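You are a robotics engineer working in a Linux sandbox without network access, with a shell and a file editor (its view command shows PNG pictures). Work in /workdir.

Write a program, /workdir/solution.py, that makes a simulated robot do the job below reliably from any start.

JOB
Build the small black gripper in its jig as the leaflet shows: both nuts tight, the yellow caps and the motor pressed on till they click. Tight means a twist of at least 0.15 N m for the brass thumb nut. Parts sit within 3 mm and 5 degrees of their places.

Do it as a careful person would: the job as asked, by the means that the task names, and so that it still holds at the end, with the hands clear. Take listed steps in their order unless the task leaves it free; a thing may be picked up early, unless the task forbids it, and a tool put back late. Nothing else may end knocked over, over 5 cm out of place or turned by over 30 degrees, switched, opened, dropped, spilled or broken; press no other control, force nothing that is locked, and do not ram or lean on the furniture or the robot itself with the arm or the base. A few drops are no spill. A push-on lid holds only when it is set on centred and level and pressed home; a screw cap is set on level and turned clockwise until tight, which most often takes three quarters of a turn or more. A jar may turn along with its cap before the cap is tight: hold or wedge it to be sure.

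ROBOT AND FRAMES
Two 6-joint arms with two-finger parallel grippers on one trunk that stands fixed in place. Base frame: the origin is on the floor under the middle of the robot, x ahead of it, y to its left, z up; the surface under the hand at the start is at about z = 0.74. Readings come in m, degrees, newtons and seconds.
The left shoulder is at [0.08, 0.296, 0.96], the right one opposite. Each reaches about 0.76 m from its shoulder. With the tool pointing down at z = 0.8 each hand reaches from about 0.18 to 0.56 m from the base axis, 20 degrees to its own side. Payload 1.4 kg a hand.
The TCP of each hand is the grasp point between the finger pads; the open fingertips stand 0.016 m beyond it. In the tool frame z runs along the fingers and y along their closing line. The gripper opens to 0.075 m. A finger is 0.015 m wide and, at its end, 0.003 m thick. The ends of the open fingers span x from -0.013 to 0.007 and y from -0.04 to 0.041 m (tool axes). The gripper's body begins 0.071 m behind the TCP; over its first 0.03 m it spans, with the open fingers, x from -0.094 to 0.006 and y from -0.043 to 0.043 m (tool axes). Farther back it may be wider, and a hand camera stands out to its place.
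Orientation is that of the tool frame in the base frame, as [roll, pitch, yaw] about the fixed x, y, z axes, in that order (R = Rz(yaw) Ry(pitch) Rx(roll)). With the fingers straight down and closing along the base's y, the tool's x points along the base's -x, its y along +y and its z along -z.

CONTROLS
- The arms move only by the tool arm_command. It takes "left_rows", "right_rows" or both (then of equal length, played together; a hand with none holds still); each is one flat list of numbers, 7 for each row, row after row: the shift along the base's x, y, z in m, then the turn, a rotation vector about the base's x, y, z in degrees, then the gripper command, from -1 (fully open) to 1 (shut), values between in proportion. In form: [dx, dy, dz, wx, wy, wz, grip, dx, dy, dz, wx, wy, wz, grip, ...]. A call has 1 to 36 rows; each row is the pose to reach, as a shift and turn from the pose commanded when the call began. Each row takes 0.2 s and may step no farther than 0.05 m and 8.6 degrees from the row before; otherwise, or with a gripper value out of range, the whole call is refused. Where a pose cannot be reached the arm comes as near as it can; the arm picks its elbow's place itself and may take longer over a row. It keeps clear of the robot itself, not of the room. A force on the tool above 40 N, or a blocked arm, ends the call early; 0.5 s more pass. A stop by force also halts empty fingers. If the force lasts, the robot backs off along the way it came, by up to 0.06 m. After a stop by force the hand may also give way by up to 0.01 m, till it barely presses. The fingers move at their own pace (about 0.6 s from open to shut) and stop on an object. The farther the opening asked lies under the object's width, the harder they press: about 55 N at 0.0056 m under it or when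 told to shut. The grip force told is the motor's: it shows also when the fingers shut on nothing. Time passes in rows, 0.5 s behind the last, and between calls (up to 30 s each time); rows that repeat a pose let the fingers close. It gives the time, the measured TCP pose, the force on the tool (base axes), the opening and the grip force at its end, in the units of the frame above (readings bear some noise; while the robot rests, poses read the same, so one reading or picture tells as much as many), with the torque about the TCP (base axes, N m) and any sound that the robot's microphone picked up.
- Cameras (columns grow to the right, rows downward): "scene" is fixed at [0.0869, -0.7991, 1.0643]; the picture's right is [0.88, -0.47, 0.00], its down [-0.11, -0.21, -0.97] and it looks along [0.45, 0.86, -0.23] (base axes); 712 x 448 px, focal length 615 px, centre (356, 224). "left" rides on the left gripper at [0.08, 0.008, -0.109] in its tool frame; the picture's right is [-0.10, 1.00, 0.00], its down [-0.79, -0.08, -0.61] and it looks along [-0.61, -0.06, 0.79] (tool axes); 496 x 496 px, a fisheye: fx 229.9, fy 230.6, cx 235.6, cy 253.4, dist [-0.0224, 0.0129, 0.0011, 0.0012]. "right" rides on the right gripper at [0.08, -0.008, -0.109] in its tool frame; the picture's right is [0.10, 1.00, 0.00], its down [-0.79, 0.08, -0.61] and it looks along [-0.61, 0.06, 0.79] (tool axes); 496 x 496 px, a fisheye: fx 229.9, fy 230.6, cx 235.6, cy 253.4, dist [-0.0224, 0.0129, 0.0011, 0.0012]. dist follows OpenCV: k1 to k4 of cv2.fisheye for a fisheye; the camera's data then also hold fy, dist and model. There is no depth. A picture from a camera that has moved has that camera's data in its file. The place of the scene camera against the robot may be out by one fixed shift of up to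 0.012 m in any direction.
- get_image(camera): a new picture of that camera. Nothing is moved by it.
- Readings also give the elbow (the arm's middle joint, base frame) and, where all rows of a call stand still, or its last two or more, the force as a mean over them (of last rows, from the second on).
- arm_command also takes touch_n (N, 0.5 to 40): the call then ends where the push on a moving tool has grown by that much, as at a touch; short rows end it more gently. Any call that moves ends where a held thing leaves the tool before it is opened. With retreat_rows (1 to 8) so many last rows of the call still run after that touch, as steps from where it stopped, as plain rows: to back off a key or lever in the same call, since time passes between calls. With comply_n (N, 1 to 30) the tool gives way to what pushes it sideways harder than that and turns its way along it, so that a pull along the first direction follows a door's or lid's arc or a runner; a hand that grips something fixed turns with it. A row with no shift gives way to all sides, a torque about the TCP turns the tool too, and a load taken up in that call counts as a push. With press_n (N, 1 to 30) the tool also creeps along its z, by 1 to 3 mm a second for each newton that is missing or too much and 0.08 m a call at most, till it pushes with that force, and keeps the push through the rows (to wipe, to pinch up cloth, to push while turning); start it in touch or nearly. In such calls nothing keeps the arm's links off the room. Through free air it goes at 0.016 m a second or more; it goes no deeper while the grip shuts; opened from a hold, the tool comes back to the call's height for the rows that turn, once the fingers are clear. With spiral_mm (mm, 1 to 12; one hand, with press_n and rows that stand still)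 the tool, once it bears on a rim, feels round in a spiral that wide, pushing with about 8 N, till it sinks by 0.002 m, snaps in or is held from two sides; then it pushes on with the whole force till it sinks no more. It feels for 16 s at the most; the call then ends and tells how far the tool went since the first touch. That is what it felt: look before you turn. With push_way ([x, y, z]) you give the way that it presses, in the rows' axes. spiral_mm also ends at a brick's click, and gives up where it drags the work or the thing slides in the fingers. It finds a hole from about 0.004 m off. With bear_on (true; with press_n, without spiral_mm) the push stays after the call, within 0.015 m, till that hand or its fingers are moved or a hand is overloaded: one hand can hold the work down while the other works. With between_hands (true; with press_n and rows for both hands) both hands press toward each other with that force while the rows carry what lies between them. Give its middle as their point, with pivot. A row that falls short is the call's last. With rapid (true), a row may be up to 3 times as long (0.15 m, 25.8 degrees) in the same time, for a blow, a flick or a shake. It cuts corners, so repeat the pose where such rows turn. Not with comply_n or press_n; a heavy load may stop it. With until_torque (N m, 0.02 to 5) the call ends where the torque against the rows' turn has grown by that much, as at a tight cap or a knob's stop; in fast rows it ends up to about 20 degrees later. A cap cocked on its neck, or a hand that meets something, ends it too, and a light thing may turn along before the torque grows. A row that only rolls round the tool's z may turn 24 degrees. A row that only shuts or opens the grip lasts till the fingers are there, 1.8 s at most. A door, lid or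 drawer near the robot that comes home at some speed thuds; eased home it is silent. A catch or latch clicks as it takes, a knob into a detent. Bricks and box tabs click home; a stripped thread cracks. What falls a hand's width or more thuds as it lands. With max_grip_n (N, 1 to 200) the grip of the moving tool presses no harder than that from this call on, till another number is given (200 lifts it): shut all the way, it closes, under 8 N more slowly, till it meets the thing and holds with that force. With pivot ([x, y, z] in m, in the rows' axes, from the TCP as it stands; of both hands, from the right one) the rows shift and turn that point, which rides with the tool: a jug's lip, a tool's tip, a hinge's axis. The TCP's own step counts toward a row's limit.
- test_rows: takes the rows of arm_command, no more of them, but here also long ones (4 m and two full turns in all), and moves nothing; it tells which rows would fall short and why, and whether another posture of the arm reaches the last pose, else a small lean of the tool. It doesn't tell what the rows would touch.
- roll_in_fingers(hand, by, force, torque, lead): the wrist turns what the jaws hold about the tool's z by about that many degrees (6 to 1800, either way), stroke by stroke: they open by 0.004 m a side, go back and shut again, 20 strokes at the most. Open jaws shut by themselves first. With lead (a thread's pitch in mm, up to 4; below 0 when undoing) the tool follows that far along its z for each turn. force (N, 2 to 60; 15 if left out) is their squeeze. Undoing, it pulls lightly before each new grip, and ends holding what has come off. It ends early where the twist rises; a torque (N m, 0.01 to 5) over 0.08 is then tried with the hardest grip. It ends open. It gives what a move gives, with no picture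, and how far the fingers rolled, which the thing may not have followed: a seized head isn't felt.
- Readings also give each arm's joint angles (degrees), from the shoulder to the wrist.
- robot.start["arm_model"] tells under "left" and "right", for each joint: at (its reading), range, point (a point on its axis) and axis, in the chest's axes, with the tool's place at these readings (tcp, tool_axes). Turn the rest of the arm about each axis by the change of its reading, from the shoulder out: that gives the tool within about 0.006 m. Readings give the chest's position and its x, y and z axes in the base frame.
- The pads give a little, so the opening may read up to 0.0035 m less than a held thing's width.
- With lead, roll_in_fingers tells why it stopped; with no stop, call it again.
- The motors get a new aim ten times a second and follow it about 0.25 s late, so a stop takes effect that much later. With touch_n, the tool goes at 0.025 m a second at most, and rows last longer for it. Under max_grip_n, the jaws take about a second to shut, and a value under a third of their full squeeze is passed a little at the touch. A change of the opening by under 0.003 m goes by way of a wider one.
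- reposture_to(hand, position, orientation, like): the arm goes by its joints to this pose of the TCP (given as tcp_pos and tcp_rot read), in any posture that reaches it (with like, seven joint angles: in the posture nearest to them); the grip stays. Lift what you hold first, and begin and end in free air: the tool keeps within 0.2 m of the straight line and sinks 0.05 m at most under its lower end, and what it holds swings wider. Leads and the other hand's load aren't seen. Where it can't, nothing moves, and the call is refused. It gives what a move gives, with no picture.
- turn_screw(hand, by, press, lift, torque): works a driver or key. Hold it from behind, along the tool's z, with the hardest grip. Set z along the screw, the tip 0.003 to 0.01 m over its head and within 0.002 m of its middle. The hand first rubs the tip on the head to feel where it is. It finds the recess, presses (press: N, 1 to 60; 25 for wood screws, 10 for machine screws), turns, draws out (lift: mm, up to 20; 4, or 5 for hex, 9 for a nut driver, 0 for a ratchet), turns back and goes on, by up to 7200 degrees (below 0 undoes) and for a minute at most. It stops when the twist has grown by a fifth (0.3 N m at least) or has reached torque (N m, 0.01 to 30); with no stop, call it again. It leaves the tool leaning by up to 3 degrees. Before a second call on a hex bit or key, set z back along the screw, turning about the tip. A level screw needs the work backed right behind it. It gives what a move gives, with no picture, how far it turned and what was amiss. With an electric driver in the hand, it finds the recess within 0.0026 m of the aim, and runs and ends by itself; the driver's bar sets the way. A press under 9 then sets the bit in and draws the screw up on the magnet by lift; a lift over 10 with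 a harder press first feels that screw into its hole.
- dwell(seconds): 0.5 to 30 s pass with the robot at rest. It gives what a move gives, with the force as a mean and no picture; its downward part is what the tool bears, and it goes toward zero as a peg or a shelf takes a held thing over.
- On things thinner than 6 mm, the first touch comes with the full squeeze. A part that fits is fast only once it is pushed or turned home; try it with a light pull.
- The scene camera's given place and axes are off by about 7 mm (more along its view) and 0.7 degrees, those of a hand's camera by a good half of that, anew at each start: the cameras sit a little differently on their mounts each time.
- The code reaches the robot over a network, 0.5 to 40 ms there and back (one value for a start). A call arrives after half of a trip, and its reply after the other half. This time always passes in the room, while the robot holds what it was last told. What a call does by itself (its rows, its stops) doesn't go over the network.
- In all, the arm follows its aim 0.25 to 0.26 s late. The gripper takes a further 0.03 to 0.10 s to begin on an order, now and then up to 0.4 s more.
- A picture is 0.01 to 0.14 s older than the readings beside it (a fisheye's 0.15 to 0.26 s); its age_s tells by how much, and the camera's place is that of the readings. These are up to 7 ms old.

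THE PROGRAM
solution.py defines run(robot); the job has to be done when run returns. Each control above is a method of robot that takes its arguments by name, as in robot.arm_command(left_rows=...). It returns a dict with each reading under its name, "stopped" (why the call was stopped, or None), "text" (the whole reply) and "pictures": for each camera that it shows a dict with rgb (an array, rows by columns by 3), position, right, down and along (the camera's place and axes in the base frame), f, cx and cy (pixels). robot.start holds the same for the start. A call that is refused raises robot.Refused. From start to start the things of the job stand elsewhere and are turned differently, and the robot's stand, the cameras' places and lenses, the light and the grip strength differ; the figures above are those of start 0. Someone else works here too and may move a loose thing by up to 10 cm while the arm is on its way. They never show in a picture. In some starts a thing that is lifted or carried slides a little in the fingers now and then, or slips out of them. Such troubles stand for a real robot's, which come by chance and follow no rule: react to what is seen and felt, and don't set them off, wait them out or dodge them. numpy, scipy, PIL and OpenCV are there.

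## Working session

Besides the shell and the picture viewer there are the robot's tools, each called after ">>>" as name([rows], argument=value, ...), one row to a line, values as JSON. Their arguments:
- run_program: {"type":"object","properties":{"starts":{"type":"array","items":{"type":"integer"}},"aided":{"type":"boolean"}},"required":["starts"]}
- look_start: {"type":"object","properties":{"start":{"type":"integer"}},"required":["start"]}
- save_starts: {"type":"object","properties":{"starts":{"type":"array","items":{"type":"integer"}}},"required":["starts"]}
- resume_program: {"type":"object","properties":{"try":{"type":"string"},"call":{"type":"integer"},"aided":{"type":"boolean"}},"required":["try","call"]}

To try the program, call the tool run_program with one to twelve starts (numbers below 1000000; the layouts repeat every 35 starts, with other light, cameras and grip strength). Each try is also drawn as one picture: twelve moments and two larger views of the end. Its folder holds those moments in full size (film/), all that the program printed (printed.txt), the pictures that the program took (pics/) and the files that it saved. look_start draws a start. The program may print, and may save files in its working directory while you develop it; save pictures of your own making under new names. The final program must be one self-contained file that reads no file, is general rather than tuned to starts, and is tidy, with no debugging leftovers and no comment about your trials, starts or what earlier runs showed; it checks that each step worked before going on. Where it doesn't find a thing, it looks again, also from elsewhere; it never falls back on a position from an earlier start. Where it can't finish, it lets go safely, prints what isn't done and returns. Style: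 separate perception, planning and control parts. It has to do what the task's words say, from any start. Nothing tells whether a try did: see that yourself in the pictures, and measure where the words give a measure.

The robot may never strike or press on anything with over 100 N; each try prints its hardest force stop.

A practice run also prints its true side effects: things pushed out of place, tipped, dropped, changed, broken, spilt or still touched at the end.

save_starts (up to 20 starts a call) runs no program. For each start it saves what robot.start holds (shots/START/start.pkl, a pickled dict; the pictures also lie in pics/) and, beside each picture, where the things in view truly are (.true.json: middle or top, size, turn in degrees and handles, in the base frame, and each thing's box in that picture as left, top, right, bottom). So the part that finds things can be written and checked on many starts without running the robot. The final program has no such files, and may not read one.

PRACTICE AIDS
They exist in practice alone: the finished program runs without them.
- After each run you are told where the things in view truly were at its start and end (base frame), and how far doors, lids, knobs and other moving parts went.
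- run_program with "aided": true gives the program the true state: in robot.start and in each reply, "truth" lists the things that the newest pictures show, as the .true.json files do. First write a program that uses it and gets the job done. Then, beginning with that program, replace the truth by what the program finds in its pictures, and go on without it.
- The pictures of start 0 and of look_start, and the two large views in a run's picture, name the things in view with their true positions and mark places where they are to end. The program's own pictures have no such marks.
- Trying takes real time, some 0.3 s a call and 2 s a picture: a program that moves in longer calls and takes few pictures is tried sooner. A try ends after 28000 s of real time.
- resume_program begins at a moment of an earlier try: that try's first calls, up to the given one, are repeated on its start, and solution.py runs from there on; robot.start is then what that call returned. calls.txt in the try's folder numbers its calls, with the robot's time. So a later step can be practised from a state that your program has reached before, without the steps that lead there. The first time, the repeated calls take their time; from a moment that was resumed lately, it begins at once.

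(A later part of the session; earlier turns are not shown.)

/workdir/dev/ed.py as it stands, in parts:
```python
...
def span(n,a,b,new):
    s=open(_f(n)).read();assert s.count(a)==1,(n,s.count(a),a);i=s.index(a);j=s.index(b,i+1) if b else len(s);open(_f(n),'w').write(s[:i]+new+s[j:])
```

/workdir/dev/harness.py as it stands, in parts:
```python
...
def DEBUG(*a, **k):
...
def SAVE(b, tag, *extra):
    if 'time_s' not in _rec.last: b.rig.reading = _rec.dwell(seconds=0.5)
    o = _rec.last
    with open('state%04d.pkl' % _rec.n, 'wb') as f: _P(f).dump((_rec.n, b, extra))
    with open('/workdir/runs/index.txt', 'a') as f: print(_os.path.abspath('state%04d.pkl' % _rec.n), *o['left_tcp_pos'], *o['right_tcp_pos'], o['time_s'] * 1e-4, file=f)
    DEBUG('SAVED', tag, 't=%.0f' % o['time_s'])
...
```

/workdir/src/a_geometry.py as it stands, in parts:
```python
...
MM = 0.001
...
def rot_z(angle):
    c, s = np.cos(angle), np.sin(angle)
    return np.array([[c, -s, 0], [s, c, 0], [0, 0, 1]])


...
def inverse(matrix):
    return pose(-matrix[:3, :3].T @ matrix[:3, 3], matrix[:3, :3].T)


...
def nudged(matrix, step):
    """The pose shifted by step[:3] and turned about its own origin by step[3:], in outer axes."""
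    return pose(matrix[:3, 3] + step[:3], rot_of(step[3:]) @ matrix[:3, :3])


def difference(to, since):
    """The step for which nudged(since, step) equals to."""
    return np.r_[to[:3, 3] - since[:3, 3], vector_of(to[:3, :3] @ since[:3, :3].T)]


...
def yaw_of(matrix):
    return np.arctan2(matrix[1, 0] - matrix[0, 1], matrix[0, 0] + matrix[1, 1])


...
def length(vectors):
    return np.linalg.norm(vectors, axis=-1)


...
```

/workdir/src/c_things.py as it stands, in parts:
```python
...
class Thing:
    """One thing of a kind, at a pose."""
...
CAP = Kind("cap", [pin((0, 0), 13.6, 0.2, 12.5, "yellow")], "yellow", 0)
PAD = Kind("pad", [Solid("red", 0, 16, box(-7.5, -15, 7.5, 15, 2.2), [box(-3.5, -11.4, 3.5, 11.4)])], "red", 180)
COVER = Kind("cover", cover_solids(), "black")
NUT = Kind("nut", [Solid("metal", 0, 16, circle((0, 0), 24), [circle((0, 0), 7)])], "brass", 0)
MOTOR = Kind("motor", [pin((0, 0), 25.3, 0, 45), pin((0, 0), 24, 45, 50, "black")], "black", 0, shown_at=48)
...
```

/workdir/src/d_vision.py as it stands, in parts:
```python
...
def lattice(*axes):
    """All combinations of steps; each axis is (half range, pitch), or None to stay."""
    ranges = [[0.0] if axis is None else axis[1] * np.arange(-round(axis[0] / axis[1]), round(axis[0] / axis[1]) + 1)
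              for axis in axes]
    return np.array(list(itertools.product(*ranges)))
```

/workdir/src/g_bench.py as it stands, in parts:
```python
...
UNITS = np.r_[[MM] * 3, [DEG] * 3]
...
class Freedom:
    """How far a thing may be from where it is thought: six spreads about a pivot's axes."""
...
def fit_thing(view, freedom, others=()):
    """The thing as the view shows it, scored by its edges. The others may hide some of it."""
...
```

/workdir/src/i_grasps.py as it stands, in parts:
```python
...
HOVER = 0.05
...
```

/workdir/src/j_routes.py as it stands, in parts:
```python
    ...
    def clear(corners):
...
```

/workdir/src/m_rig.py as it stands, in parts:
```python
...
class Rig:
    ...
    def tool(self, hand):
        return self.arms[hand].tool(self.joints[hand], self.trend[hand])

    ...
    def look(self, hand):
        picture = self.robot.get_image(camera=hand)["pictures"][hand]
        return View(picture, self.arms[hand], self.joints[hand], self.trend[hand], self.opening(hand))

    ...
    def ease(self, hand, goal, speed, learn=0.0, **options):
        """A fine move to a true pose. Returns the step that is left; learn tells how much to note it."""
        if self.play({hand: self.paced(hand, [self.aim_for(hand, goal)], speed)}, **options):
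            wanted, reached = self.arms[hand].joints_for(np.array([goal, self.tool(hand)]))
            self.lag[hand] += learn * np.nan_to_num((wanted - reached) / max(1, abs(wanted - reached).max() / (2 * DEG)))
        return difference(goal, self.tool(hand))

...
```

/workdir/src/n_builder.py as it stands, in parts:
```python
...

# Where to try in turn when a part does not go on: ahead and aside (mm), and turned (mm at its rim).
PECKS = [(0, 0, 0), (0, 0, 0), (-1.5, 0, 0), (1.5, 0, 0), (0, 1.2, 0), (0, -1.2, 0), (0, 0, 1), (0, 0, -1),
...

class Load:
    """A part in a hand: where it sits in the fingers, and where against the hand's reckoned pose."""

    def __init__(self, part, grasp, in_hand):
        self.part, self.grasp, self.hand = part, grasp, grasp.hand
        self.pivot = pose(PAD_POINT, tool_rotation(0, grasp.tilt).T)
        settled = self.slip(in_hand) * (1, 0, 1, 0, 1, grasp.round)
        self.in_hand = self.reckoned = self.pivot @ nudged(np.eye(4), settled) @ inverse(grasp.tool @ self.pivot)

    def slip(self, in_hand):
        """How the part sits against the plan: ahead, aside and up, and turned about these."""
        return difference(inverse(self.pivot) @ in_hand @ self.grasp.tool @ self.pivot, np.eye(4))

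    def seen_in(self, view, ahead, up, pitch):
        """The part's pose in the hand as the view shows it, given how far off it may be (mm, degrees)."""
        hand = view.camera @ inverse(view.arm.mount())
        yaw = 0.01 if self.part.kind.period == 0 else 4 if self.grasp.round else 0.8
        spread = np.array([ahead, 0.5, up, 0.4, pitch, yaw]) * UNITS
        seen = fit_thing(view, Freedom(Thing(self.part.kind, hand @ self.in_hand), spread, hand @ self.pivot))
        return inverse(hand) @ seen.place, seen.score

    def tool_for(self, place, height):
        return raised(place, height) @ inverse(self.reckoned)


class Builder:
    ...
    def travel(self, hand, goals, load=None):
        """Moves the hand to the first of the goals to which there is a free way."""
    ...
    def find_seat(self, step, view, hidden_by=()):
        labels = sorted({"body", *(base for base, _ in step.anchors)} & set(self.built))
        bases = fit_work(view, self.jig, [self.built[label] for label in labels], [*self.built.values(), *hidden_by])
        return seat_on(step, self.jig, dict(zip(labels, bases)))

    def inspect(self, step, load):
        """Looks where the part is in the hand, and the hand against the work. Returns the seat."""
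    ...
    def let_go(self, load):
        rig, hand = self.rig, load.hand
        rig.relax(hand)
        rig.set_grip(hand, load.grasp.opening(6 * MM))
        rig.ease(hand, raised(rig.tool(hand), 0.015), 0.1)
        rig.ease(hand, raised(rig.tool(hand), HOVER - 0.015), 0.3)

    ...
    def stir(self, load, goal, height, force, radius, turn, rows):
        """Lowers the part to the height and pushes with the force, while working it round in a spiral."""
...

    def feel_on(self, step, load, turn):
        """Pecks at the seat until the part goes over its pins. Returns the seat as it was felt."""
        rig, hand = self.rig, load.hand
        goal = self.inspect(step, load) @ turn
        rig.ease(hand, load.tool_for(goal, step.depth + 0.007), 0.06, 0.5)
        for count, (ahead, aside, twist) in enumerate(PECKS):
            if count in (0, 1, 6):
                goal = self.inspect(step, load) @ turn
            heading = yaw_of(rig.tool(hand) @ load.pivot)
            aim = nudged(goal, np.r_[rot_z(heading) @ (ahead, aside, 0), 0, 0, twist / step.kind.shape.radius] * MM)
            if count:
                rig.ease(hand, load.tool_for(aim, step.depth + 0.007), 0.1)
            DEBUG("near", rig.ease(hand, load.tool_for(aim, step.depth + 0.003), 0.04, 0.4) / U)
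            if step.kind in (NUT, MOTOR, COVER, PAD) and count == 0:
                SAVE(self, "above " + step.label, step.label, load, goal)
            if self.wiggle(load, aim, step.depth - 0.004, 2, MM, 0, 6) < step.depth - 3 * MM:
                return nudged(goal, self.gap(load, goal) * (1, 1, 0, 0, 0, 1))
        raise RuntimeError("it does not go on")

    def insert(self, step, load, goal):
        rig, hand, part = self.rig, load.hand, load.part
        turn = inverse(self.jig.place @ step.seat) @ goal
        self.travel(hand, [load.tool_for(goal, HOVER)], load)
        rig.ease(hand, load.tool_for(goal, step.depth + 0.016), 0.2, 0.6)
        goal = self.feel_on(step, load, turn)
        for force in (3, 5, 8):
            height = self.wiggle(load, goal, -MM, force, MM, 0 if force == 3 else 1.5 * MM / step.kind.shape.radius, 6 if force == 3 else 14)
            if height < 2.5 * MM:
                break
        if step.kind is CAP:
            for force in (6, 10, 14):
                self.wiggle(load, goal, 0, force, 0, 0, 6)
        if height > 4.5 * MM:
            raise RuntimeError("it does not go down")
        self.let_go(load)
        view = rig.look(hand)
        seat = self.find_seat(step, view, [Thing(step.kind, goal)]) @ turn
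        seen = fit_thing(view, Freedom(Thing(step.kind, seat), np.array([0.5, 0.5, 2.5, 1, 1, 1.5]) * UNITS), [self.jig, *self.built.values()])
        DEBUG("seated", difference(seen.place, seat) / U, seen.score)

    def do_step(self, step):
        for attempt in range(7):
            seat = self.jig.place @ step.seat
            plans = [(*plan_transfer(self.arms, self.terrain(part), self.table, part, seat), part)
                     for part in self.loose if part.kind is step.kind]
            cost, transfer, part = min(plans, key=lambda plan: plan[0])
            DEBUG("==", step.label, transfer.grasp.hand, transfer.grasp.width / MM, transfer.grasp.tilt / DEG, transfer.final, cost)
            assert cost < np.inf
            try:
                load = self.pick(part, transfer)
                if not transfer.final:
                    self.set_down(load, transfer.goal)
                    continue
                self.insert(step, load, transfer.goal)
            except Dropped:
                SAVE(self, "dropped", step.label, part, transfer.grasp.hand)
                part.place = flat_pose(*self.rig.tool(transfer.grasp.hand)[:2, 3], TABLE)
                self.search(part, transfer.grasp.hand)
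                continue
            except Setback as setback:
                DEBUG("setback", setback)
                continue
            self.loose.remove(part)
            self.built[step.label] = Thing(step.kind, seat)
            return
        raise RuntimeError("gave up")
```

```bash
cd /workdir && cat src/g_bench.py src/h_terrain.py src/j_routes.py dev/harness.py dev/x1.py dev/x2.py dev/build.py dev/ed.py dev/lg dev/fits.py
```

```text
# ======================================================================================
# Perception: the work in the jig, and the part in the hand
# ======================================================================================

UNITS = np.r_[[MM] * 3, [DEG] * 3]
CAMERA_SPREAD = np.array([1.5, 1.5, 1.5, 0.3, 0.3, 0.3]) * UNITS
PLAY_IN_JIG = np.array([0.5, 0.5, 0.01, 0.01, 0.01, 0.8]) * UNITS


class Freedom:
    """How far a thing may be from where it is thought: six spreads about a pivot's axes."""

    def __init__(self, thing, spread, pivot=None):
        self.thing, self.spread = thing, np.asarray(spread)
        self.pivot = pose(thing.middle) if pivot is None else pivot
        self.from_pivot = inverse(self.pivot) @ thing.place

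    def place(self, step):
        return self.pivot @ nudged(np.eye(4), step) @ self.from_pivot

    def trials(self):
        """Steps that cover the likely poses, on those axes that move the thing's edges noticeably."""
        pitches = MM / np.r_[1, 1, 1, [length(apply(self.from_pivot, self.thing.kind.shape.points)).max()] * 3]
        return lattice(*[(2.5 * spread, max(pitch, spread / 3)) if spread > 0.8 * pitch else None
                         for spread, pitch in zip(self.spread, pitches)])


def blockers_in(view, things):
    return [view.own_hand()] + [(thing.kind.shape, inverse(view.camera) @ thing.place) for thing in things]


def fit_thing(view, freedom, others=()):
    """The thing as the view shows it, scored by its edges. The others may hide some of it."""
    into, trials = inverse(view.camera), freedom.trials()
    sighting = Sighting(view, freedom.thing.kind.shape, lambda x: into @ freedom.place(x), blockers_in(view, others))
    start, _ = sweep([sighting], np.zeros(6), trials, penalties=0.004 * length(trials / freedom.spread) ** 2)
    x, _ = align([sighting], freedom.spread, start, (4, 3))
    DEBUG(fit=(view, [sighting], x))
    return Thing(freedom.thing.kind, freedom.place(x), sighting.support)


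def fit_work(view, jig, bases, others):
    """Corrects the view's camera against the jig. Returns the bases, fitted within their play."""
    freedoms = [Freedom(base, PLAY_IN_JIG) for base in bases]
    things, camera = {jig, *bases, *others}, view.camera

    def sighting(i, thing):
        def pose_of(x):
            return inverse(nudged(camera, x[:6])) @ (freedoms[i - 1].place(x[6 * i:6 * i + 6]) if i else jig.place)

        return Sighting(view, thing.kind.shape, pose_of, blockers_in(view, things - {thing}), np.unique(np.r_[:6, 6 * i:6 * i + 6]))

    sightings = [sighting(i, thing) for i, thing in enumerate([jig] + bases)]
    spread = np.concatenate([CAMERA_SPREAD] + [PLAY_IN_JIG] * len(bases))
    x, _ = align(sightings[:1], spread, None, (6,))
    x, _ = align(sightings, spread, x, (4, 3))
    DEBUG(fit=(view, sightings, x))
    view.camera = nudged(camera, x[:6])
    return [Thing(base.kind, view.camera @ seen.pose_of(x), seen.support) for base, seen in zip(bases, sightings[1:])]


# ======================================================================================
# Planning: what stands in a hand's way
# ======================================================================================

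FINGER_TIP = np.array([(FINGER_FRONT, 0, 16 * MM), (-4 * MM, 0, 16 * MM)])
PAD_POINT = np.array([1.5 * MM, 0, 12 * MM])


@functools.lru_cache(maxsize=None)
def hand_points(opening_mm):
    """Points on the fingers, and with some room to spare on the gripper's body and its camera."""
    points = []
    for z in np.array([16, 14, 12, 9, 6, 2, -2, -7, -12, -19, -27, -37, -48]) * MM:
        back, inner, outer = (np.interp(-z, -FINGER_SECTIONS[:, 0], FINGER_SECTIONS[:, i]) for i in (1, 2, 3))
        across = [side * (opening_mm * MM / 2 + y) for side in (-1, 1) for y in (inner, outer)]
        points += itertools.product(np.linspace(back, FINGER_FRONT, min(8, int(2 + (FINGER_FRONT - back) / (5 * MM)))), across, [z])
    points += itertools.product(np.linspace(-0.1, 0.014, 5), np.linspace(-0.068, 0.068, 9), [-0.05])
    points += itertools.product((-0.1, 0.014), np.linspace(-0.068, 0.068, 9), [-0.072, -0.095])
    points += itertools.product((-0.085, -0.044, -0.003), (-0.04, 0, 0.04), np.linspace(-0.25, -0.12, 6))
    points += itertools.product((0.04, 0.062, 0.08, 0.098), (-0.026, 0, 0.026), (-0.125, -0.097))
    return np.array(points, np.float32)


class Terrain:
    """The heights of all that is on the table in millimetres, widened by several margins."""

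    GRID = Grid((0.1, -0.8), (0.95, 0.8), MM)
    COARSE = Grid((0.102, -0.798), (0.95, 0.8), 5 * MM)
    MARGINS = (1, 3, 5)

    def __init__(self, surroundings, things):
        heights = np.clip(surroundings / MM, 0, 255).astype(np.uint8)
        self.heights = cv2.resize(heights, self.GRID.shape[::-1], interpolation=cv2.INTER_NEAREST)
        x, y = self.GRID.axes
        self.heights[np.ix_(x < PEDESTAL_FRONT, abs(y) < PEDESTAL_SIDE)] = PEDESTAL_HEIGHT / MM
        for thing in things:
            points = apply(thing.place, thing.kind.shape.roof)
            np.maximum.at(self.heights, self.GRID.cells(points), np.clip((points[:, 2] - TABLE) / MM, 1, 255).astype(np.uint8))
        self.layers = [cv2.dilate(self.heights, cv2.getStructuringElement(cv2.MORPH_ELLIPSE, (2 * margin + 1,) * 2))
                       for margin in self.MARGINS]

    def clearance(self, tools, points):
        """For each pose of the tool, how many of the margins its points keep; 0 is a collision."""
        places = points @ np.float32(np.swapaxes(tools[:, :3, :3], 1, 2)) + np.float32(tools[:, None, :3, 3])
        cells, heights = self.GRID.cells(places), np.maximum((places[..., 2] - TABLE) / MM, 0) + 0.5
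        return sum((layer[cells] <= heights).all(1).astype(int) for layer in self.layers)

    def room(self, table):
        """For each coarse cell, how far it is to the next thing or to the table's edge."""
        taken = cv2.dilate(self.heights, np.ones((5, 5)))[2::5, 2::5] > 0
        return ndimage.distance_transform_edt(table & ~taken) * self.COARSE.cell


def limb_points(arm, tool):
    """A rough cloud of points on the hand and the forearm."""
    swing, shoulder, elbow, wrist, *_ = arm.backward(tool)
    upper = arm.base + rot_z(swing) @ (SHOULDER_OUT + UPPER_ARM * np.sin(shoulder), 0, UPPER_ARM * np.cos(shoulder))
    lower = apply(tool, -FLANGE)
    middle = lower - rot_z(swing) @ rot_y(shoulder + elbow + wrist) @ (0, 0, WRIST)
    spine = np.vstack([np.linspace(upper, middle, 7), lower, apply(tool, (-0.044, 0, -0.13))])
    return np.vstack([apply(tool, hand_points(70)[::3]), (spine[:, None] + 0.045 * np.r_[np.eye(3), -np.eye(3)]).reshape(-1, 3)])


# ======================================================================================
# Planning: routes and viewpoints
# ======================================================================================


def rest_pose(arm):
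    return arm.station(20 * DEG * OUTWARD[arm.hand], 0.27, 0.215, 12 * DEG)


def survey_poses(arms):
    """Stations from which the two hands, side by side, see the whole table."""
    stations = [(0.27, 40, 12), (0.27, 0, 12), (0.27, -40, 12), (0.46, -30, 20), (0.48, 0, 22), (0.46, 30, 20)]
    return [{hand: arm.station(bearing * DEG, reach, 0.215, tilt * DEG) for hand, arm in arms.items()}
            for reach, bearing, tilt in stations]


def calibration_poses(arm, jig):
    """Views of the jig from nearby, with the wrist turned in various ways."""
    side, poses = OUTWARD[arm.hand], []
    offsets = lattice((0.135, 0.03), (0.21, 0.03), (0.02, 0.02)) + (-0.06, 0, 0.12)
    for turn, tilt, roll in ((0, 35, 0), (-45, 22, 15), (-60, 15, -15), (0, 10, 0), (60, 15, 15), (45, 22, -15)):
        rotation = tool_rotation(arm.bearing(jig.middle) + turn * DEG * side, tilt * DEG, roll * DEG * side)
        tools = np.array([pose(jig.place[:3, 3] + offset, rotation) for offset in offsets])
        tools = tools[arm.leeway(tools) > 4 * DEG]
        if len(tools):
            rays = np.array([apply(inverse(tool @ arm.mount()), jig.middle) for tool in tools])
            poses.append(tools[np.argmin(length(unit(rays) - (0, -0.5, 0.86)) + 2 * length(rays))])
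    return poses


def plan_route(arm, terrain, start, goal, points, other_limb):
    """Waypoints on which the points that ride with the tool pass clear of everything, or None."""
    def drawn_back(tool, back, up):
        return pose(up * UP - rot_z(arm.bearing(tool[:3, 3])) @ (back, 0, 0)) @ tool

    def gap(tool):
        return other_limb.query(limb_points(arm, tool), distance_upper_bound=0.1)[0].min()

    def clear(corners):
        if arm.leeway(np.array(corners[1:])).min() < 1.5 * DEG:
            return False
        joints = arm.joints_for(np.array(corners))
        path = np.vstack([np.linspace(a, b, int(abs(b - a).max() / DEG) + 2) for a, b in zip(joints, joints[1:])])
        tools = np.array([arm.tool(angles) for angles in path])
        from_ends = np.minimum(*(abs(path - joints[end]).max(1) for end in (0, -1)))
        sunk = tools.copy()
        sunk[:, 2, 3] -= np.minimum(from_ends * 0.1, 12 * MM)
        return (terrain.clearance(sunk, points) >= np.minimum(from_ends // (1.5 * DEG), 3)).all() \
            and all(gap(tool) > least_gap for tool in tools[::4])

    least_gap = min(0.03, 0.8 * gap(start))
    detours = [(0, 0), (0, 0.03), (0.03, 0.06), (0.08, 0.02), (0.08, 0.09), (0.15, 0.15)]
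    vias = [[drawn_back(tool, *detour) for tool, detour in zip((start, goal), pair) if any(detour)]
            for pair in sorted(itertools.product(detours, repeat=2), key=np.sum)]
    return next((via + [goal] for via in vias + [[rest_pose(arm)]] if clear([start] + via + [goal])), None)



# ---- development harness (not part of the final program) ----
import pickle as _pk, time as _time, os as _os, glob as _glob, json as _json, traceback as _tb
np.set_printoptions(precision=1, suppress=True, linewidth=220, floatmode='fixed')
U = np.r_[[MM] * 3, [DEG] * 3]
_log = None; _rec = None
def DEBUG(*a, **k):
    if a: print('%3d' % _rec.n, *[('%.2f' % v if isinstance(v, float) else v) for v in a], file=_log, flush=True)
    if 'fit' in k:
        v, sights, x = k['fit']
        if _ov.get('n') != _rec.n:
            _ov.update(n=_rec.n, L=[])
        _ov['L'].append(np.vstack([s.project(x) for s in sights] + [np.zeros((0, 2))]))
        if len(sights) == 1 and sights[0].shape is not JIG.shape: _ov.update(c=v.project(apply(sights[0].pose_of(x), sights[0].shape.middle)), sc=3 if sights[0].shape.radius < 0.04 else 2)
        c, sc = _ov.get('c', (240, 240)), _ov.get('sc', 2)
        M = np.array([[-sc, 0, 190 + sc * c[0]], [0, -sc, 120 + sc * c[1]]], float)
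        im = cv2.warpAffine(v.rgb[..., ::-1], M, (380, 260), flags=cv2.INTER_CUBIC); im = (255 * (im / 255.) ** 0.7).astype('u1'); raw = im.copy()
        for P, col in zip(_ov['L'], ((255, 0, 255), (255, 255, 0), (0, 255, 0), (0, 0, 255))):
            for q in P @ M[:, :2].T + M[:, 2]: cv2.circle(im, tuple(np.round(q * 8).astype(int)), 3, col, -1, cv2.LINE_AA, 3)
        cv2.imwrite('fit%04d.jpg' % _rec.n, np.hstack([raw, im]), [cv2.IMWRITE_JPEG_QUALITY, 93])
_ov = {}
class _P(_pk.Pickler):
    def persistent_id(s, o):
        if isinstance(o, Kind): return ('kind', o.name)
        if isinstance(o, _Rec): return ('robot', 0)
        if isinstance(o, type) and globals().get(o.__name__) is o and o.__module__ == Kind.__module__: return ('class', o.__name__)
class _Un(_pk.Unpickler):
    def persistent_load(s, p):
        if p[0] == 'robot': return _rec
        if p[0] == 'class': return globals()[p[1]]
        return [k for k in globals().values() if isinstance(k, Kind) and k.name == p[1]][0]
class _Rec:
    def __init__(s, robot):
        s._r = robot; s.start = robot.start; s.Refused = robot.Refused; s.n = 0; s.last = robot.start
        s._f = open('calls.pkl', 'wb'); _pk.dump(('start', {}, robot.start), s._f)
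    def __getattr__(s, name):
        if name.startswith('_'): raise AttributeError(name)
        def call(**k):
            o = getattr(s._r, name)(**k); s.n += 1
            _pk.dump((name, k, o), s._f); s._f.flush(); s.last = o
            if name != 'get_image':
                extra = [l for l in o['text'].split('\n') if not l.startswith(('left_', 'right_', 'chest', 'time', 'stops so far')) and 'joints allow' not in l]
                if extra: DEBUG('   [t=%.0f]' % o.get('time_s', 0), ' | '.join(extra)[:400])
            return o
        return call
def _key(o): return '%s_%s' % ('_'.join('%.3f' % v for v in o['left_tcp_pos']), '_'.join('%.3f' % v for v in o['right_tcp_pos']))
def SAVE(b, tag, *extra):
    if 'time_s' not in _rec.last: b.rig.reading = _rec.dwell(seconds=0.5)
    o = _rec.last
    with open('state%04d.pkl' % _rec.n, 'wb') as f: _P(f).dump((_rec.n, b, extra))
    with open('/workdir/runs/index.txt', 'a') as f: print(_os.path.abspath('state%04d.pkl' % _rec.n), *o['left_tcp_pos'], *o['right_tcp_pos'], o['time_s'] * 1e-4, file=f)
    DEBUG('SAVED', tag, 't=%.0f' % o['time_s'])
def run(robot):
    global _log, _rec
    cv2.setNumThreads(1); t = _time.time(); _log = open('log.txt', 'w'); _rec = _Rec(robot); o = robot.start
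    try:
        if o['time_s'] > 0:
            rows = [l.split() for l in open('/workdir/runs/index.txt')][::-1]
            gap, f = min((length(np.array(r[1:], float) - np.r_[o['left_tcp_pos'], o['right_tcp_pos'], o['time_s'] * 1e-4]), r[0]) for r in rows)
            _rec.n, b, extra = _Un(open(f, 'rb')).load(); DEBUG('resumed', f, gap * 1000); b.rig.heard = []
            for l, t_ in b.built.items(): t_.place = b.jig.place @ STEPS[l].seat
        else:
            b, extra = Builder(_rec), (); b.survey(); SAVE(b, 'survey')
        experiment(b, *extra)
    except Exception:
        DEBUG(_tb.format_exc()); print(_tb.format_exc()[-90:])
    print('real %.0f cpu %.0f' % (_time.time() - t, _time.process_time()))
def experiment(b):
    for step in STEPS.values():
        if step.label not in b.built: b.do_step(step); SAVE(b, step.label)
def experiment(b, label, load, goal):
    rig = b.rig; hand = load.hand; arm = b.arms[hand]; step = STEPS[label]
    R = rot_z(yaw_of(rig.tool(hand) @ load.pivot)); load.reckoned = load.in_hand; rig.lag[hand] *= 0
    goal = pose((-0.001, 0.0003, 0)) @ goal
    for ahead, aside in ((-2.5, 0), (2.5, 0), (0, 2.5), (0, -2.5), (-2, 2), (4, 0), (0, 0)):
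        aim = nudged(goal, np.r_[R @ (ahead, aside, 0), 0, 0, 0] * MM)
        if b.gap(load, goal)[2] < 0.016: b.stir(load, goal, b.gap(load, goal)[2] + 0.002, 0, 0.5 * MM, 0, 6)
        rig.ease(hand, load.tool_for(goal, 0.036), 0.05)
        rig.ease(hand, load.tool_for(aim, 0.028), 0.06, 0.5)
        rig.ease(hand, load.tool_for(aim, 0.022), 0.05)
        DEBUG('==', ahead, aside, b.gap(load, goal) / U)
        h = b.stir(load, aim, 0.0175, 1.0, 3.5 * MM, 0, 33)
        DEBUG('   at', b.gap(load, goal) / U)
    if h < 0.0145: b.stir(load, goal, -0.001, 1.5, 1 * MM, 0, 10)
    b.let_go(load); b.loose.remove(load.part); b.built[label] = Thing(step.kind, b.jig.place @ step.seat); SAVE(b, label)
import glob,sys
s=''.join(open(f).read() for f in sorted(glob.glob('/workdir/src/*.py'),key=lambda f:f.replace('c_arm','c_u')))
for extra in sys.argv[1:]: s+=open(f'/workdir/dev/{extra}.py').read()
open('/workdir/solution.py','w').write(s.rstrip()+'\n')
import glob
def _f(n): return glob.glob(f'/workdir/src/{n}*.py')[0] if '/' not in n else '/workdir/'+n
def rep(n,a,b):
    s=open(_f(n)).read();assert s.count(a)==1,(n,s.count(a),a[:80]);open(_f(n),'w').write(s.replace(a,b))
def span(n,a,b,new):
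    s=open(_f(n)).read();assert s.count(a)==1,(n,s.count(a),a);i=s.index(a);j=s.index(b,i+1) if b else len(s);open(_f(n),'w').write(s[:i]+new+s[j:])
#!/bin/bash
sed -e 's/  */ /g; s/\[ /[/g; s/-0\.0\b/0/g; s/\b0\.0\b/0/g; s/\b0\././g' /workdir/runs/$1/log.txt | awk -v a=${2:-0} -v b=${3:-99999} '($1+0>0) && ($1>=a && $1<=b)' | cut -c1-${W:-220}
import cv2,sys,numpy as np
ims=[];run=None
for a in sys.argv[1:]:
    if '_' in a: run=a
    else: ims.append(cv2.putText(cv2.imread(f'/workdir/runs/{run}/fit{int(a):04d}.jpg'),f'{run[9:]}:{a}',(4,16),0,0.5,(255,255,255),1))
if len(ims)%2 and len(ims)>1: ims.append(ims[0]*0)
cv2.imwrite('/tmp/a.png',np.vstack([np.hstack(ims[i:i+2]) for i in range(0,len(ims),2)]))
```

View /workdir/start0/pics/000_scene.png

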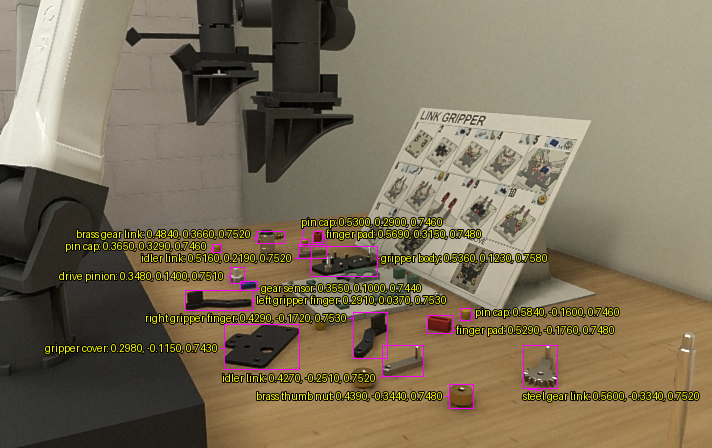

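```bash
cd /workdir && cat src/d_vision.py && cat dev/load.py && ls runs && df -h . | tail -1
```

```text
# ======================================================================================
# Perception: fitting the models to the pictures
# ======================================================================================


def sample(image, pixels):
    """The image's values at sub-pixel places, given as an array of shape (rows, columns, 2)."""
    return cv2.remap(image, pixels.astype(np.float32), None, cv2.INTER_LINEAR)


class View:
    """One picture of a hand's camera, with the fisheye's model and the state of the arm."""

    FIELD = 246.0
    USEFUL_ROWS = 400

    def __init__(self, picture, arm, joints, trend, opening):
        self.rgb = np.asarray(picture["rgb"])
        self.focal = np.array([picture["f"], picture["fy"]])
        self.centre = np.array([picture["cx"], picture["cy"]])
        self.distortion = np.r_[np.asarray(picture["dist"])[::-1], 1.0]
        self.gain = 140.0 / max(np.percentile(self.rgb[20:230:2, 100:380:2, 1], 75), 70)
        self.arm, self.joints, self.trend, self.opening = arm, joints, trend, opening
        self.camera = self.reckoned_camera()

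    def reckoned_camera(self, errors=None):
        return self.arm.tool(self.joints, self.trend, errors) @ self.arm.mount(errors)

    def own_hand(self, margin=1.5 * MM):
        """The hand that carries the camera, as a blocker."""
        return hand_hulls(round(self.opening / MM), margin), inverse(self.arm.mount())

    def pixels_of(self, points):
        return self.project(apply(inverse(self.camera), points))

    def free_pixels(self):
        """A mask of the pixels that show the room rather than the hand or the lens's rim."""
        grid = np.dstack(np.meshgrid(*[np.arange(1.5, len(self.rgb), 4)] * 2))
        hand, mount = hand_hulls(round(self.opening / MM), 4 * MM), self.arm.mount()
        hidden = hand.hides(apply(mount, self.rays(grid.reshape(-1, 2))), mount[:3, 3]).reshape(grid.shape[:2])
        return cv2.resize((self.shows(grid) & ~hidden).astype(np.uint8), self.rgb.shape[:2])

    def project(self, points):
        """Pixels of points that are given in the camera's frame."""
        off_axis = length(points[..., :2]) + 1e-12
        angle = np.arctan2(off_axis, points[..., 2])
        scale = angle * np.polyval(self.distortion, angle ** 2) / off_axis
        return self.centre + self.focal * scale[..., None] * points[..., :2]

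    def rays(self, pixels):
        plane = (np.asarray(pixels, float) - self.centre) / self.focal
        angle = bent = length(plane)
        for _ in range(4):
            angle = bent / np.polyval(self.distortion, angle ** 2)
        return np.concatenate([unit(plane) * np.sin(angle)[..., None], np.cos(angle)[..., None]], -1)

    def shows(self, pixels):
        inside = (pixels > 4).all(-1) & (pixels < (self.rgb.shape[1] - 5, self.USEFUL_ROWS - 5)).all(-1)
        return inside & (length(pixels - self.centre) < self.FIELD)

    def edge_strength(self, pixels, normals, materials, blur):
        """How well the picture at pixels (edges x trials x 2) looks like each edge."""
        across, down = gradients(self, blur)
        normals = normals.astype(np.float32)[:, None]
        fall = -(sample(across, pixels) * normals[..., :1] + sample(down, pixels) * normals[..., 1:])
        colours = np.array(list(EDGE_COLOURS.values()), np.float32)[materials]
        strength = np.einsum("nkc,nc->nk", fall, colours)
        metal = materials == METAL
        if metal.any():
            red, green, blue = np.moveaxis(fall[metal], -1, 0)
            strength[metal] = np.hypot(0.5 * red + 0.5 * green, 2.0 * blue - 1.4 * red)
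        return np.maximum(strength, 0)


@functools.lru_cache(maxsize=7)
def gradients(view, blur):
    smooth = cv2.GaussianBlur(view.rgb[:view.USEFUL_ROWS].astype(np.float32), (0, 0), blur)
    scale = view.gain * np.hypot(blur, 0.9) / 8
    return [cv2.Sobel(smooth, -1, *order, scale=scale) for order in ((1, 0), (0, 1))]


class Sighting:
    """The edges of one thing in one view. pose_of(x) is the thing's pose in the camera's frame."""

    def __init__(self, view, shape, pose_of, blockers=(), unknowns=slice(None)):
        self.view, self.shape, self.pose_of = view, shape, pose_of
        self.blockers, self.unknowns = blockers, unknowns
        self.support, self.count = 0.0, 0

    def choose_edges(self, x):
        """Keeps the edges that are in sight; blockers are (thing, pose in the camera's frame)."""
        seen = self.pose_of(x)
        edges = self.shape.edges_from(inverse(seen)[:3, 3])
        edges = edges[self.view.shows(self.view.project(apply(seen, edges.points)))]
        for blocker, place in self.blockers:
            into = inverse(place)
            edges = edges[~blocker.hides(apply(into @ seen, edges.points), into[:3, 3])]
        self.edges, self.count = edges, len(edges)
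        self.pixels = self.project(x)
        along = self.view.project(apply(seen, edges.points + MM * edges.tangents)) - self.pixels
        outward = self.view.project(apply(seen, edges.points + MM * edges.outward)) - self.pixels
        normals = unit(along[:, ::-1] * (1, -1))
        self.normals = normals * np.where(np.sum(normals * outward, 1) < 0, -1, 1)[:, None]
        self.share = np.clip(length(along) / 2, 0.05, 1.0)

    def project(self, x):
        return self.view.project(apply(self.pose_of(x), self.edges.points))

    def slopes(self, x, scales):
        """How far each edge point moves in the picture for one unit of each unknown."""
        slopes = np.zeros(self.pixels.shape + (len(x),))
        slopes[..., self.unknowns] = np.stack([self.project(x + 1e-3 * step) - self.pixels
                                               for step in np.diag(scales)[self.unknowns]], -1) * 1e3
        return slopes

    def find_candidates(self, reach):
        """The three strongest edges of the picture along each edge point's normal."""
        offsets = np.arange(-reach, reach + 0.1, 0.5)
        places = self.pixels[:, None] + offsets[:, None] * self.normals[:, None]
        profile = self.view.edge_strength(places, self.normals, self.edges.materials, 0.6)
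        before, at, after = profile[:, :-4], profile[:, 2:-2], profile[:, 4:]
        peaks = np.where((at >= profile[:, 1:-3]) & (at > profile[:, 3:-1]), at, 0)
        exact = offsets[2:-2] + np.clip(0.5 * (after - before) / np.maximum(2 * at - before - after, 1e-3), -0.6, 0.6)
        best = np.argsort(-peaks, 1)[:, :3]
        self.found = np.take_along_axis(exact, best, 1)
        self.quality = clearness(np.take_along_axis(peaks, best, 1))

    def pull(self, moved, width):
        """For edge points moved so far: the way left to the picture's edge, and its weight."""
        gaps = self.found - moved[:, None]
        liking = self.quality * np.exp(-0.5 * (gaps / width) ** 2)
        total = liking.sum(1) + 1e-9
        self.support = np.average(liking.max(1), weights=self.share)
        weights = self.share * self.quality[np.arange(len(gaps)), liking.argmax(1)]
        return (liking * gaps).sum(1) / total, weights * total / (total + 0.15)


def clearness(strength):
    return strength ** 2 / (strength ** 2 + 5.0 ** 2)


def mean_support(sightings):
    return np.average([sighting.support for sighting in sightings], weights=[sighting.count + 1e-6 for sighting in sightings])


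def align(sightings, spread, start=None, reaches=(6, 3)):
    """Finds the unknowns x for which the models' edges lie on the pictures' edges.

    spread tells how far from zero each unknown is expected. Returns x and the information
    matrix that the pictures give about it.
    """
    spread = np.asarray(spread, float)
    x = np.zeros(len(spread)) if start is None else np.array(start, float)
    information = np.zeros((len(x), len(x)))
    for reach in reaches:
        for sighting in sightings:
            sighting.choose_edges(x)
        used = [sighting for sighting in sightings if sighting.count >= 6]
        slopes = [np.einsum("nck,nc->nk", sighting.slopes(x, spread), sighting.normals) for sighting in used]
        for sighting in used:
            sighting.find_candidates(reach + 1)
        step = np.zeros(len(x))
        for width in np.geomspace(reach / 2.5, max(0.7, reach / 6), 8):
            information, gradient = np.zeros_like(information), -(x / spread + step)
            for sighting, slope in zip(used, slopes):
                gaps, weights = sighting.pull(slope @ step, width)
                weighted = slope.T * weights / width ** 2
                information += weighted @ slope
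                gradient += weighted @ gaps
            step += np.linalg.solve(information + np.eye(len(x)), gradient)
        x += step * spread
    return x, information / np.outer(spread, spread)


def sweep(sightings, start, steps, blur=1.2, most=130, penalties=0.0):
    """Tries all the given steps from start. Returns the best unknowns and their score."""
    scores, total = np.zeros(len(steps)), 1e-9
    for sighting in sightings:
        sighting.choose_edges(start)
        if sighting.count < 6:
            continue
        some = np.random.default_rng(0).permutation(sighting.count)[:most]
        slopes = sighting.slopes(start, np.full(len(start), 0.01))[some] * 100
        places = sighting.pixels[some, None] + np.swapaxes(slopes @ steps.T, 1, 2)
        strength = sighting.view.edge_strength(places, sighting.normals[some], sighting.edges.materials[some], blur)
        scores += sighting.share[some] @ (strength / (strength + 8.0))
        total += sighting.share[some].sum()
    best = np.argmax(scores / total - penalties)
    return start + steps[best], scores[best] / total


def lattice(*axes):
    """All combinations of steps; each axis is (half range, pitch), or None to stay."""
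    ranges = [[0.0] if axis is None else axis[1] * np.arange(-round(axis[0] / axis[1]), round(axis[0] / axis[1]) + 1)
              for axis in axes]
    return np.array(list(itertools.product(*ranges)))


import glob,pickle,sys,time
for _f in sorted(glob.glob('/workdir/src/*.py'),key=lambda f:f.replace('c_arm','c_u')): exec(compile(open(_f).read(),_f,'exec'))
np.set_printoptions(precision=2,suppress=True,linewidth=220)
U=np.r_[[MM]*3,[DEG]*3]
def DEBUG(*a,**k):
    if a: print(*a)
def calls(run):
    f=open(glob.glob(f'/workdir/runs/{run}/calls.pkl')[0],'rb')
    while True:
        try: yield pickle.load(f)
        except EOFError: return
def montage(ims,n,f='/tmp/a.png'):
    ims=list(ims)
    while len(ims)%n: ims.append(ims[0]*0)
    cv2.imwrite(f,np.vstack([np.hstack(ims[i:i+n]) for i in range(0,len(ims),n)]))
def draw(view,sights,scale=3,crop=None,centre=None,gamma=1):
    im=cv2.resize(view.rgb[...,::-1],None,fx=scale,fy=scale,interpolation=cv2.INTER_CUBIC)
    if gamma!=1: im=(255*(im/255.)**gamma).astype('u1')
    for s in sights:
        for q,m in zip(s.pixels,s.edges.materials): cv2.circle(im,tuple(np.round(((q+0.5)*scale-0.5)*8).astype(int)),5,(0,0,255) if MATERIALS[m] not in('crease','red') else (255,255,0),-1,cv2.LINE_AA,3)
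    if crop:
        if centre is None: P=sights[-1].pixels;centre=(P.min(0)+P.max(0))/2
        im=cv2.getRectSubPix(im,(crop,crop),tuple(map(float,np.array(centre)*scale)))
    return cv2.rotate(im,cv2.ROTATE_180)
class Fake:
    """ideal robot, for checking moves"""
    class Refused(Exception): pass
    def __init__(s,n=0):
        s.start=pickle.load(open(f'/workdir/shots/{n}/start.pkl','rb'));s.o=dict(s.start,stopped=None,text='');s.t=0
    def get_image(s,camera): return s.start
    def arm_command(s,**k):
        for h in HANDS:
            if h+'_rows' in k:
                r=np.array(k[h+'_rows']).reshape(-1,7);assert np.isfinite(r).all();d=np.diff(np.vstack([np.zeros(7),r]),axis=0);assert length(d[:,:3]).max()<0.05
                s.o[h+'_tcp_pos']=s.o[h+'_tcp_pos']+r[-1,:3];s.o[h+'_tcp_rot']=(Rotation.from_rotvec(r[-1,3:6],degrees=True)*Rotation.from_euler('xyz',s.o[h+'_tcp_rot'],degrees=True)).as_euler('xyz',degrees=True)
        s.t+=0.5+0.2*len(r);return s.o
class Replay:
    """answers with the recorded replies"""
    class Refused(Exception): pass
    def __init__(s,run): s.it=calls(run);s.start=next(s.it)[2];s.n=0
    def _next(s,name):
        n,k,o=next(s.it);s.n+=1;assert n==name,(s.n,n,name);s.args=k;return o
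    def get_image(s,**k): return s._next('get_image')
    def arm_command(s,**k): return s._next('arm_command')
def truth(n):
    import json;T={}
    for f in glob.glob(f'/workdir/shots/{n%35}/pics/*.true.json'):
        for t in json.load(open(f))['things']: T[t['name'],tuple(t['centre'])]=t
    return list(T.values())
NAMES={'gripper body':'body','left gripper finger':'left finger','right gripper finger':'right finger','finger pad':'pad','drive pinion':'pinion','gear sensor':'sensor','gripper cover':'cover','pin cap':'cap','brass thumb nut':'nut','gripper motor':'motor'}
def true_parts(n):
    out=[]
    for t in truth(n):
        k=NAMES.get(t['name'],t['name'])
        if k in SHAPES: out.append((k,flat_pose(*t['centre'][:2],TABLE,t['yaw']*DEG)@pose(-SHAPES[k].middle*[1,1,0])))
    return out
KINDS={k.name:k for k in list(globals().values()) if isinstance(k,Kind)}
def survey(n):
    arms,views,jig,_=pickle.load(open(f'/tmp/sv{n}.pkl','rb'))
    return arms,views,Thing(JIG,jig),[Thing(KINDS[k],p) for k,p in pickle.load(open(f'/tmp/parts{n}.pkl','rb'))]
class _Un(pickle.Unpickler):
    def persistent_load(s,p): return None if p[0]=='robot' else globals()[p[1]] if p[0]=='class' else KINDS[p[1]]
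def state(run,n=99999):
    fs=[f for f in sorted(glob.glob(f'/workdir/runs/{run}/state*.pkl')) if int(f[-8:-4])<=n] or sorted(glob.glob(f'/workdir/runs/{run}/state*.pkl'))[:1]
    return _Un(open(fs[-1],'rb')).load()[1]
def first_call(run):
    l=open(f'/workdir/runs/{run}/log.txt').readline().split()
    return int(l[0]) if l[1]=='resumed' else 0
def history(run,arms=None):
    """yields n, name, args, reply, rig (state after the call), view"""
    it=calls(run);r=Replay(run);rig=Rig(r);rig.arms=arms or state(run).arms;next(it)
    for n,(name,k,o) in enumerate(it,1+first_call(run)):
        v=None
        if name=='get_image': h=k['camera'];v=View(o['pictures'][h],rig.arms[h],rig.joints[h],rig.trend[h],rig.opening(h))
        elif 'left_tcp_pos' in o:
            rig.reading=o
            for h,arm in rig.arms.items():
                j=arm.backward(rig._read_pose(h));rig.trend[h]=np.clip(rig.trend[h]+(j-rig.joints[h])/(0.25*DEG),-1,1);rig.joints[h]=j
        yield n,name,k,o,rig,v
def crop(v,centre,sc=4,size=(380,300),pts=(),gamma=.6):
    c=v.pixels_of(np.asarray(centre));M=np.array([[-sc,0,size[0]/2+sc*c[0]],[0,-sc,size[1]/2+sc*c[1]]])
    im=cv2.warpAffine(v.rgb[...,::-1],M,size,flags=cv2.INTER_CUBIC);im=(255*(im/255.)**gamma).astype('u1')
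    for P,col in zip(pts,((255,0,255),(255,255,0),(0,255,0),(0,0,255))):
        for q in v.pixels_of(P)@M[:,:2].T+M[:,2]: cv2.circle(im,tuple(np.round(q*8).astype(int)),4,col,-1,cv2.LINE_AA,3)
    return im
002_start0
003_start9
004_start0
005_start0
005_start3
005_start4
005_start9
006_start0
006_start3
007_start0
008_start0
008_start36
008_start37
008_start41
008_start42
008_start43
008_start47
008_start48
008_start50
008_start51
008_start52
008_start54
009_start0
009_start36
009_start50
010_start0
011_start0
011_start36
011_start41
011_start50
011_start52
012_start41
013_start41
014_start41
015_start41
016_start41
017_start41
index.txt
/dev/vda        252G  3.4G   78G   5% /
```

```bash
cd /workdir && cat > /tmp/e.py <<'EOF'
import sys; sys.path.insert(0,'/workdir/dev')
from ed import *
span('n_builder','# Where to try in turn','class Load:','''
class Hunch:
    """How likely a seat lies off where it was seen: ahead, aside, and turned (all in mm)."""

    def __init__(self, spread):
        self.offsets = lattice(*[(4 * size, 0.5) if size > 0.1 else None for size in spread])
        self.belief = (1 + length(self.offsets / spread) ** 2 / 4) ** -3.5

    def best(self):
        return self.offsets[self.belief.argmax()]

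    def rule_out(self, offset):
        self.belief *= 1 - 0.6 * np.exp(-0.5 * length(self.offsets - offset) ** 2)


''')
span('n_builder','    def feel_on(','    def do_step(','''    def feel_on(self, step, load, turn):
        """Pecks at the seat until the part goes over its pins. Returns the seat as it was felt."""
        rig, hand, rim = self.rig, load.hand, step.kind.shape.radius
        goal = self.inspect(step, load) @ turn
        hunch, axes = Hunch((1.5, 0.8, 0.5 if step.kind.period else 0.1)), rot_z(yaw_of(rig.tool(hand) @ load.pivot))
        rig.ease(hand, load.tool_for(goal, step.depth + 0.009), 0.06, 0.5)
        goal = self.inspect(step, load) @ turn
        if step.kind in (NUT, MOTOR, COVER, PAD):
            SAVE(self, "above " + step.label, step.label, load, goal)
        for count in range(40):
            offset = hunch.best()
            aim = nudged(goal, np.r_[axes[:, :2] @ offset[:2], 0, 0, offset[2] / rim] * MM)
            if count:
                rig.ease(hand, load.tool_for(aim, step.depth + 0.018), 0.12)
                rig.ease(hand, load.tool_for(aim, step.depth + 0.008), 0.08, 0.3)
            near = rig.ease(hand, load.tool_for(aim, step.depth + 0.003), 0.04)
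            height = self.stir(load, aim, step.depth - 0.003, 1.5, 1.5 * MM, 0.7 * MM / rim * bool(step.kind.period), 9)
            gap = self.gap(load, goal)
            DEBUG("peck", offset, near[:3] / MM, (axes.T @ gap[:3]) / MM)
            if height < step.depth - 3 * MM:
                return nudged(goal, gap * (1, 1, 0, 0, 0, 1))
            hunch.rule_out(offset)
            hunch.rule_out(np.r_[(axes.T @ gap[:3])[:2], gap[5] * rim] / MM)
        raise RuntimeError("it does not go on")

    def insert(self, step, load, goal):
        rig, hand, part = self.rig, load.hand, load.part
        turn = inverse(self.jig.place @ step.seat) @ goal
        self.travel(hand, [load.tool_for(goal, HOVER)], load)
        rig.ease(hand, load.tool_for(goal, step.depth + 0.018), 0.2, 0.6)
        rig.heard.clear()
        goal = self.feel_on(step, load, turn)
        if step.kind in (NUT, MOTOR):
            SAVE(self, "on " + step.label, step.label, load, goal)
            raise RuntimeError("stop")
        for force in (1.5, 3, 5, 8):
            height = self.stir(load, goal, -MM, force, MM, (force > 2) * MM / step.kind.shape.radius, 10)
            goal = nudged(goal, self.gap(load, goal) * (1, 1, 0, 0, 0, 1))
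            if rig.heard if step.kind is CAP else height < 2 * MM:
                break
        if height > 4.5 * MM:
            raise RuntimeError("it does not go down")
        self.let_go(load)
        view = rig.look(hand)
        seat = self.find_seat(step, view, [Thing(step.kind, goal)]) @ turn
        seen = fit_thing(view, Freedom(Thing(step.kind, seat), np.array([0.5, 0.5, 2.5, 1, 1, 1.5]) * UNITS), [self.jig, *self.built.values()])
        DEBUG("seated", difference(seen.place, seat) / U, seen.score)

''')
EOF
python /tmp/e.py && python dev/build.py x1 harness && python -c "import solution" && tail -3 runs/017_start41/log.txt
```

```text
670 stir 17.50 1.00 3.50 [ 0.6  0.2 16.6  0.3 -0.2 -0.3]
670    at [ 0.6  0.2 16.6  0.3 -0.2 -0.3]
674 SAVED right pad t=1221
```

>>> resume_program(try="017_start41", call=674, aided=true)

```text
start 41: the program ran to its end; ended at 1238 s after 12 calls; force stops 0; side effects: grip cover is still touched; picture: runs/018_start41/film.png
truly, at the start (base frame, m): gripper body middle [0.642, 0.105, 0.757], turned -91.0 degrees; brass gear link middle [0.683, 0.255, 0.752], turned 63.0 degrees; idler link middle [0.42, 0.173, 0.752], turned 1.0 degrees; left gripper finger middle [0.645, 0.384, 0.753], turned 58.0 degrees; finger pad middle [0.387, 0.281, 0.748], turned 121.0 degrees; steel gear link middle [0.44, -0.239, 0.752], turned 3.0 degrees; idler link middle [0.393, -0.054, 0.752], turned 134.0 degrees; right gripper finger middle [0.325, -0.266, 0.753], turned 86.0 degrees; finger pad middle [0.401, -0.172, 0.748], turned -94.0 degrees; drive pinion middle [0.561, 0.306, 0.751], turned 39.0 degrees; gear sensor middle [0.56, 0.229, 0.744], turned 96.0 degrees; gripper cover middle [0.602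, -0.239, 0.743], turned -144.0 degrees; pin cap middle [0.335, 0.33, 0.746], turned 151.0 degrees; pin cap middle [0.635, 0.191, 0.746], turned 45.0 degrees; brass thumb nut middle [0.352, -0.325, 0.748], turned -45.0 degrees; pin cap middle [0.578, -0.396, 0.746], turned 49.0 degrees
truly, at the end (base frame, m): gripper body middle [0.567, -0.065, 0.767], turned -90.0 degrees; brass gear link middle [0.59, -0.037, 0.77], turned 51.0 degrees; idler link middle [0.617, -0.04, 0.77], turned 51.0 degrees; left gripper finger middle [0.644, -0.029, 0.779], turned -89.0 degrees; finger pad middle [0.677, -0.085, 0.796], turned 93.0 degrees; steel gear link middle [0.59, -0.093, 0.77], turned -50.0 degrees; idler link middle [0.617, -0.089, 0.77], turned -50.0 degrees; right gripper finger middle [0.644, -0.099, 0.779], turned -87.0 degrees; finger pad middle [0.674, -0.042, 0.782], turned -89.0 degrees; drive pinion middle [0.554, -0.049, 0.769], turned -18.0 degrees; gear sensor middle [0.551, -0.083, 0.762], turned -91.0 degrees; gripper cover middle [0.573, -0.069, 0.802], turned -90.0 degrees; pin cap middle [0.631, -0.104, 0.782], turned 162.0 degrees; pin cap middle [0.607, -0.114, 0.781], turned 76.0 degrees; brass thumb nut middle [0.352, -0.325, 0.748], turned -45.0 degrees; pin cap middle [0.606, -0.016, 0.781], turned 60.0 degrees
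&& dst.rows < SHRT_MAX && src.cols < SHRT_MAX && src.rows < SHRT_MAX in function 'remap'


real 21 cpu 1
```

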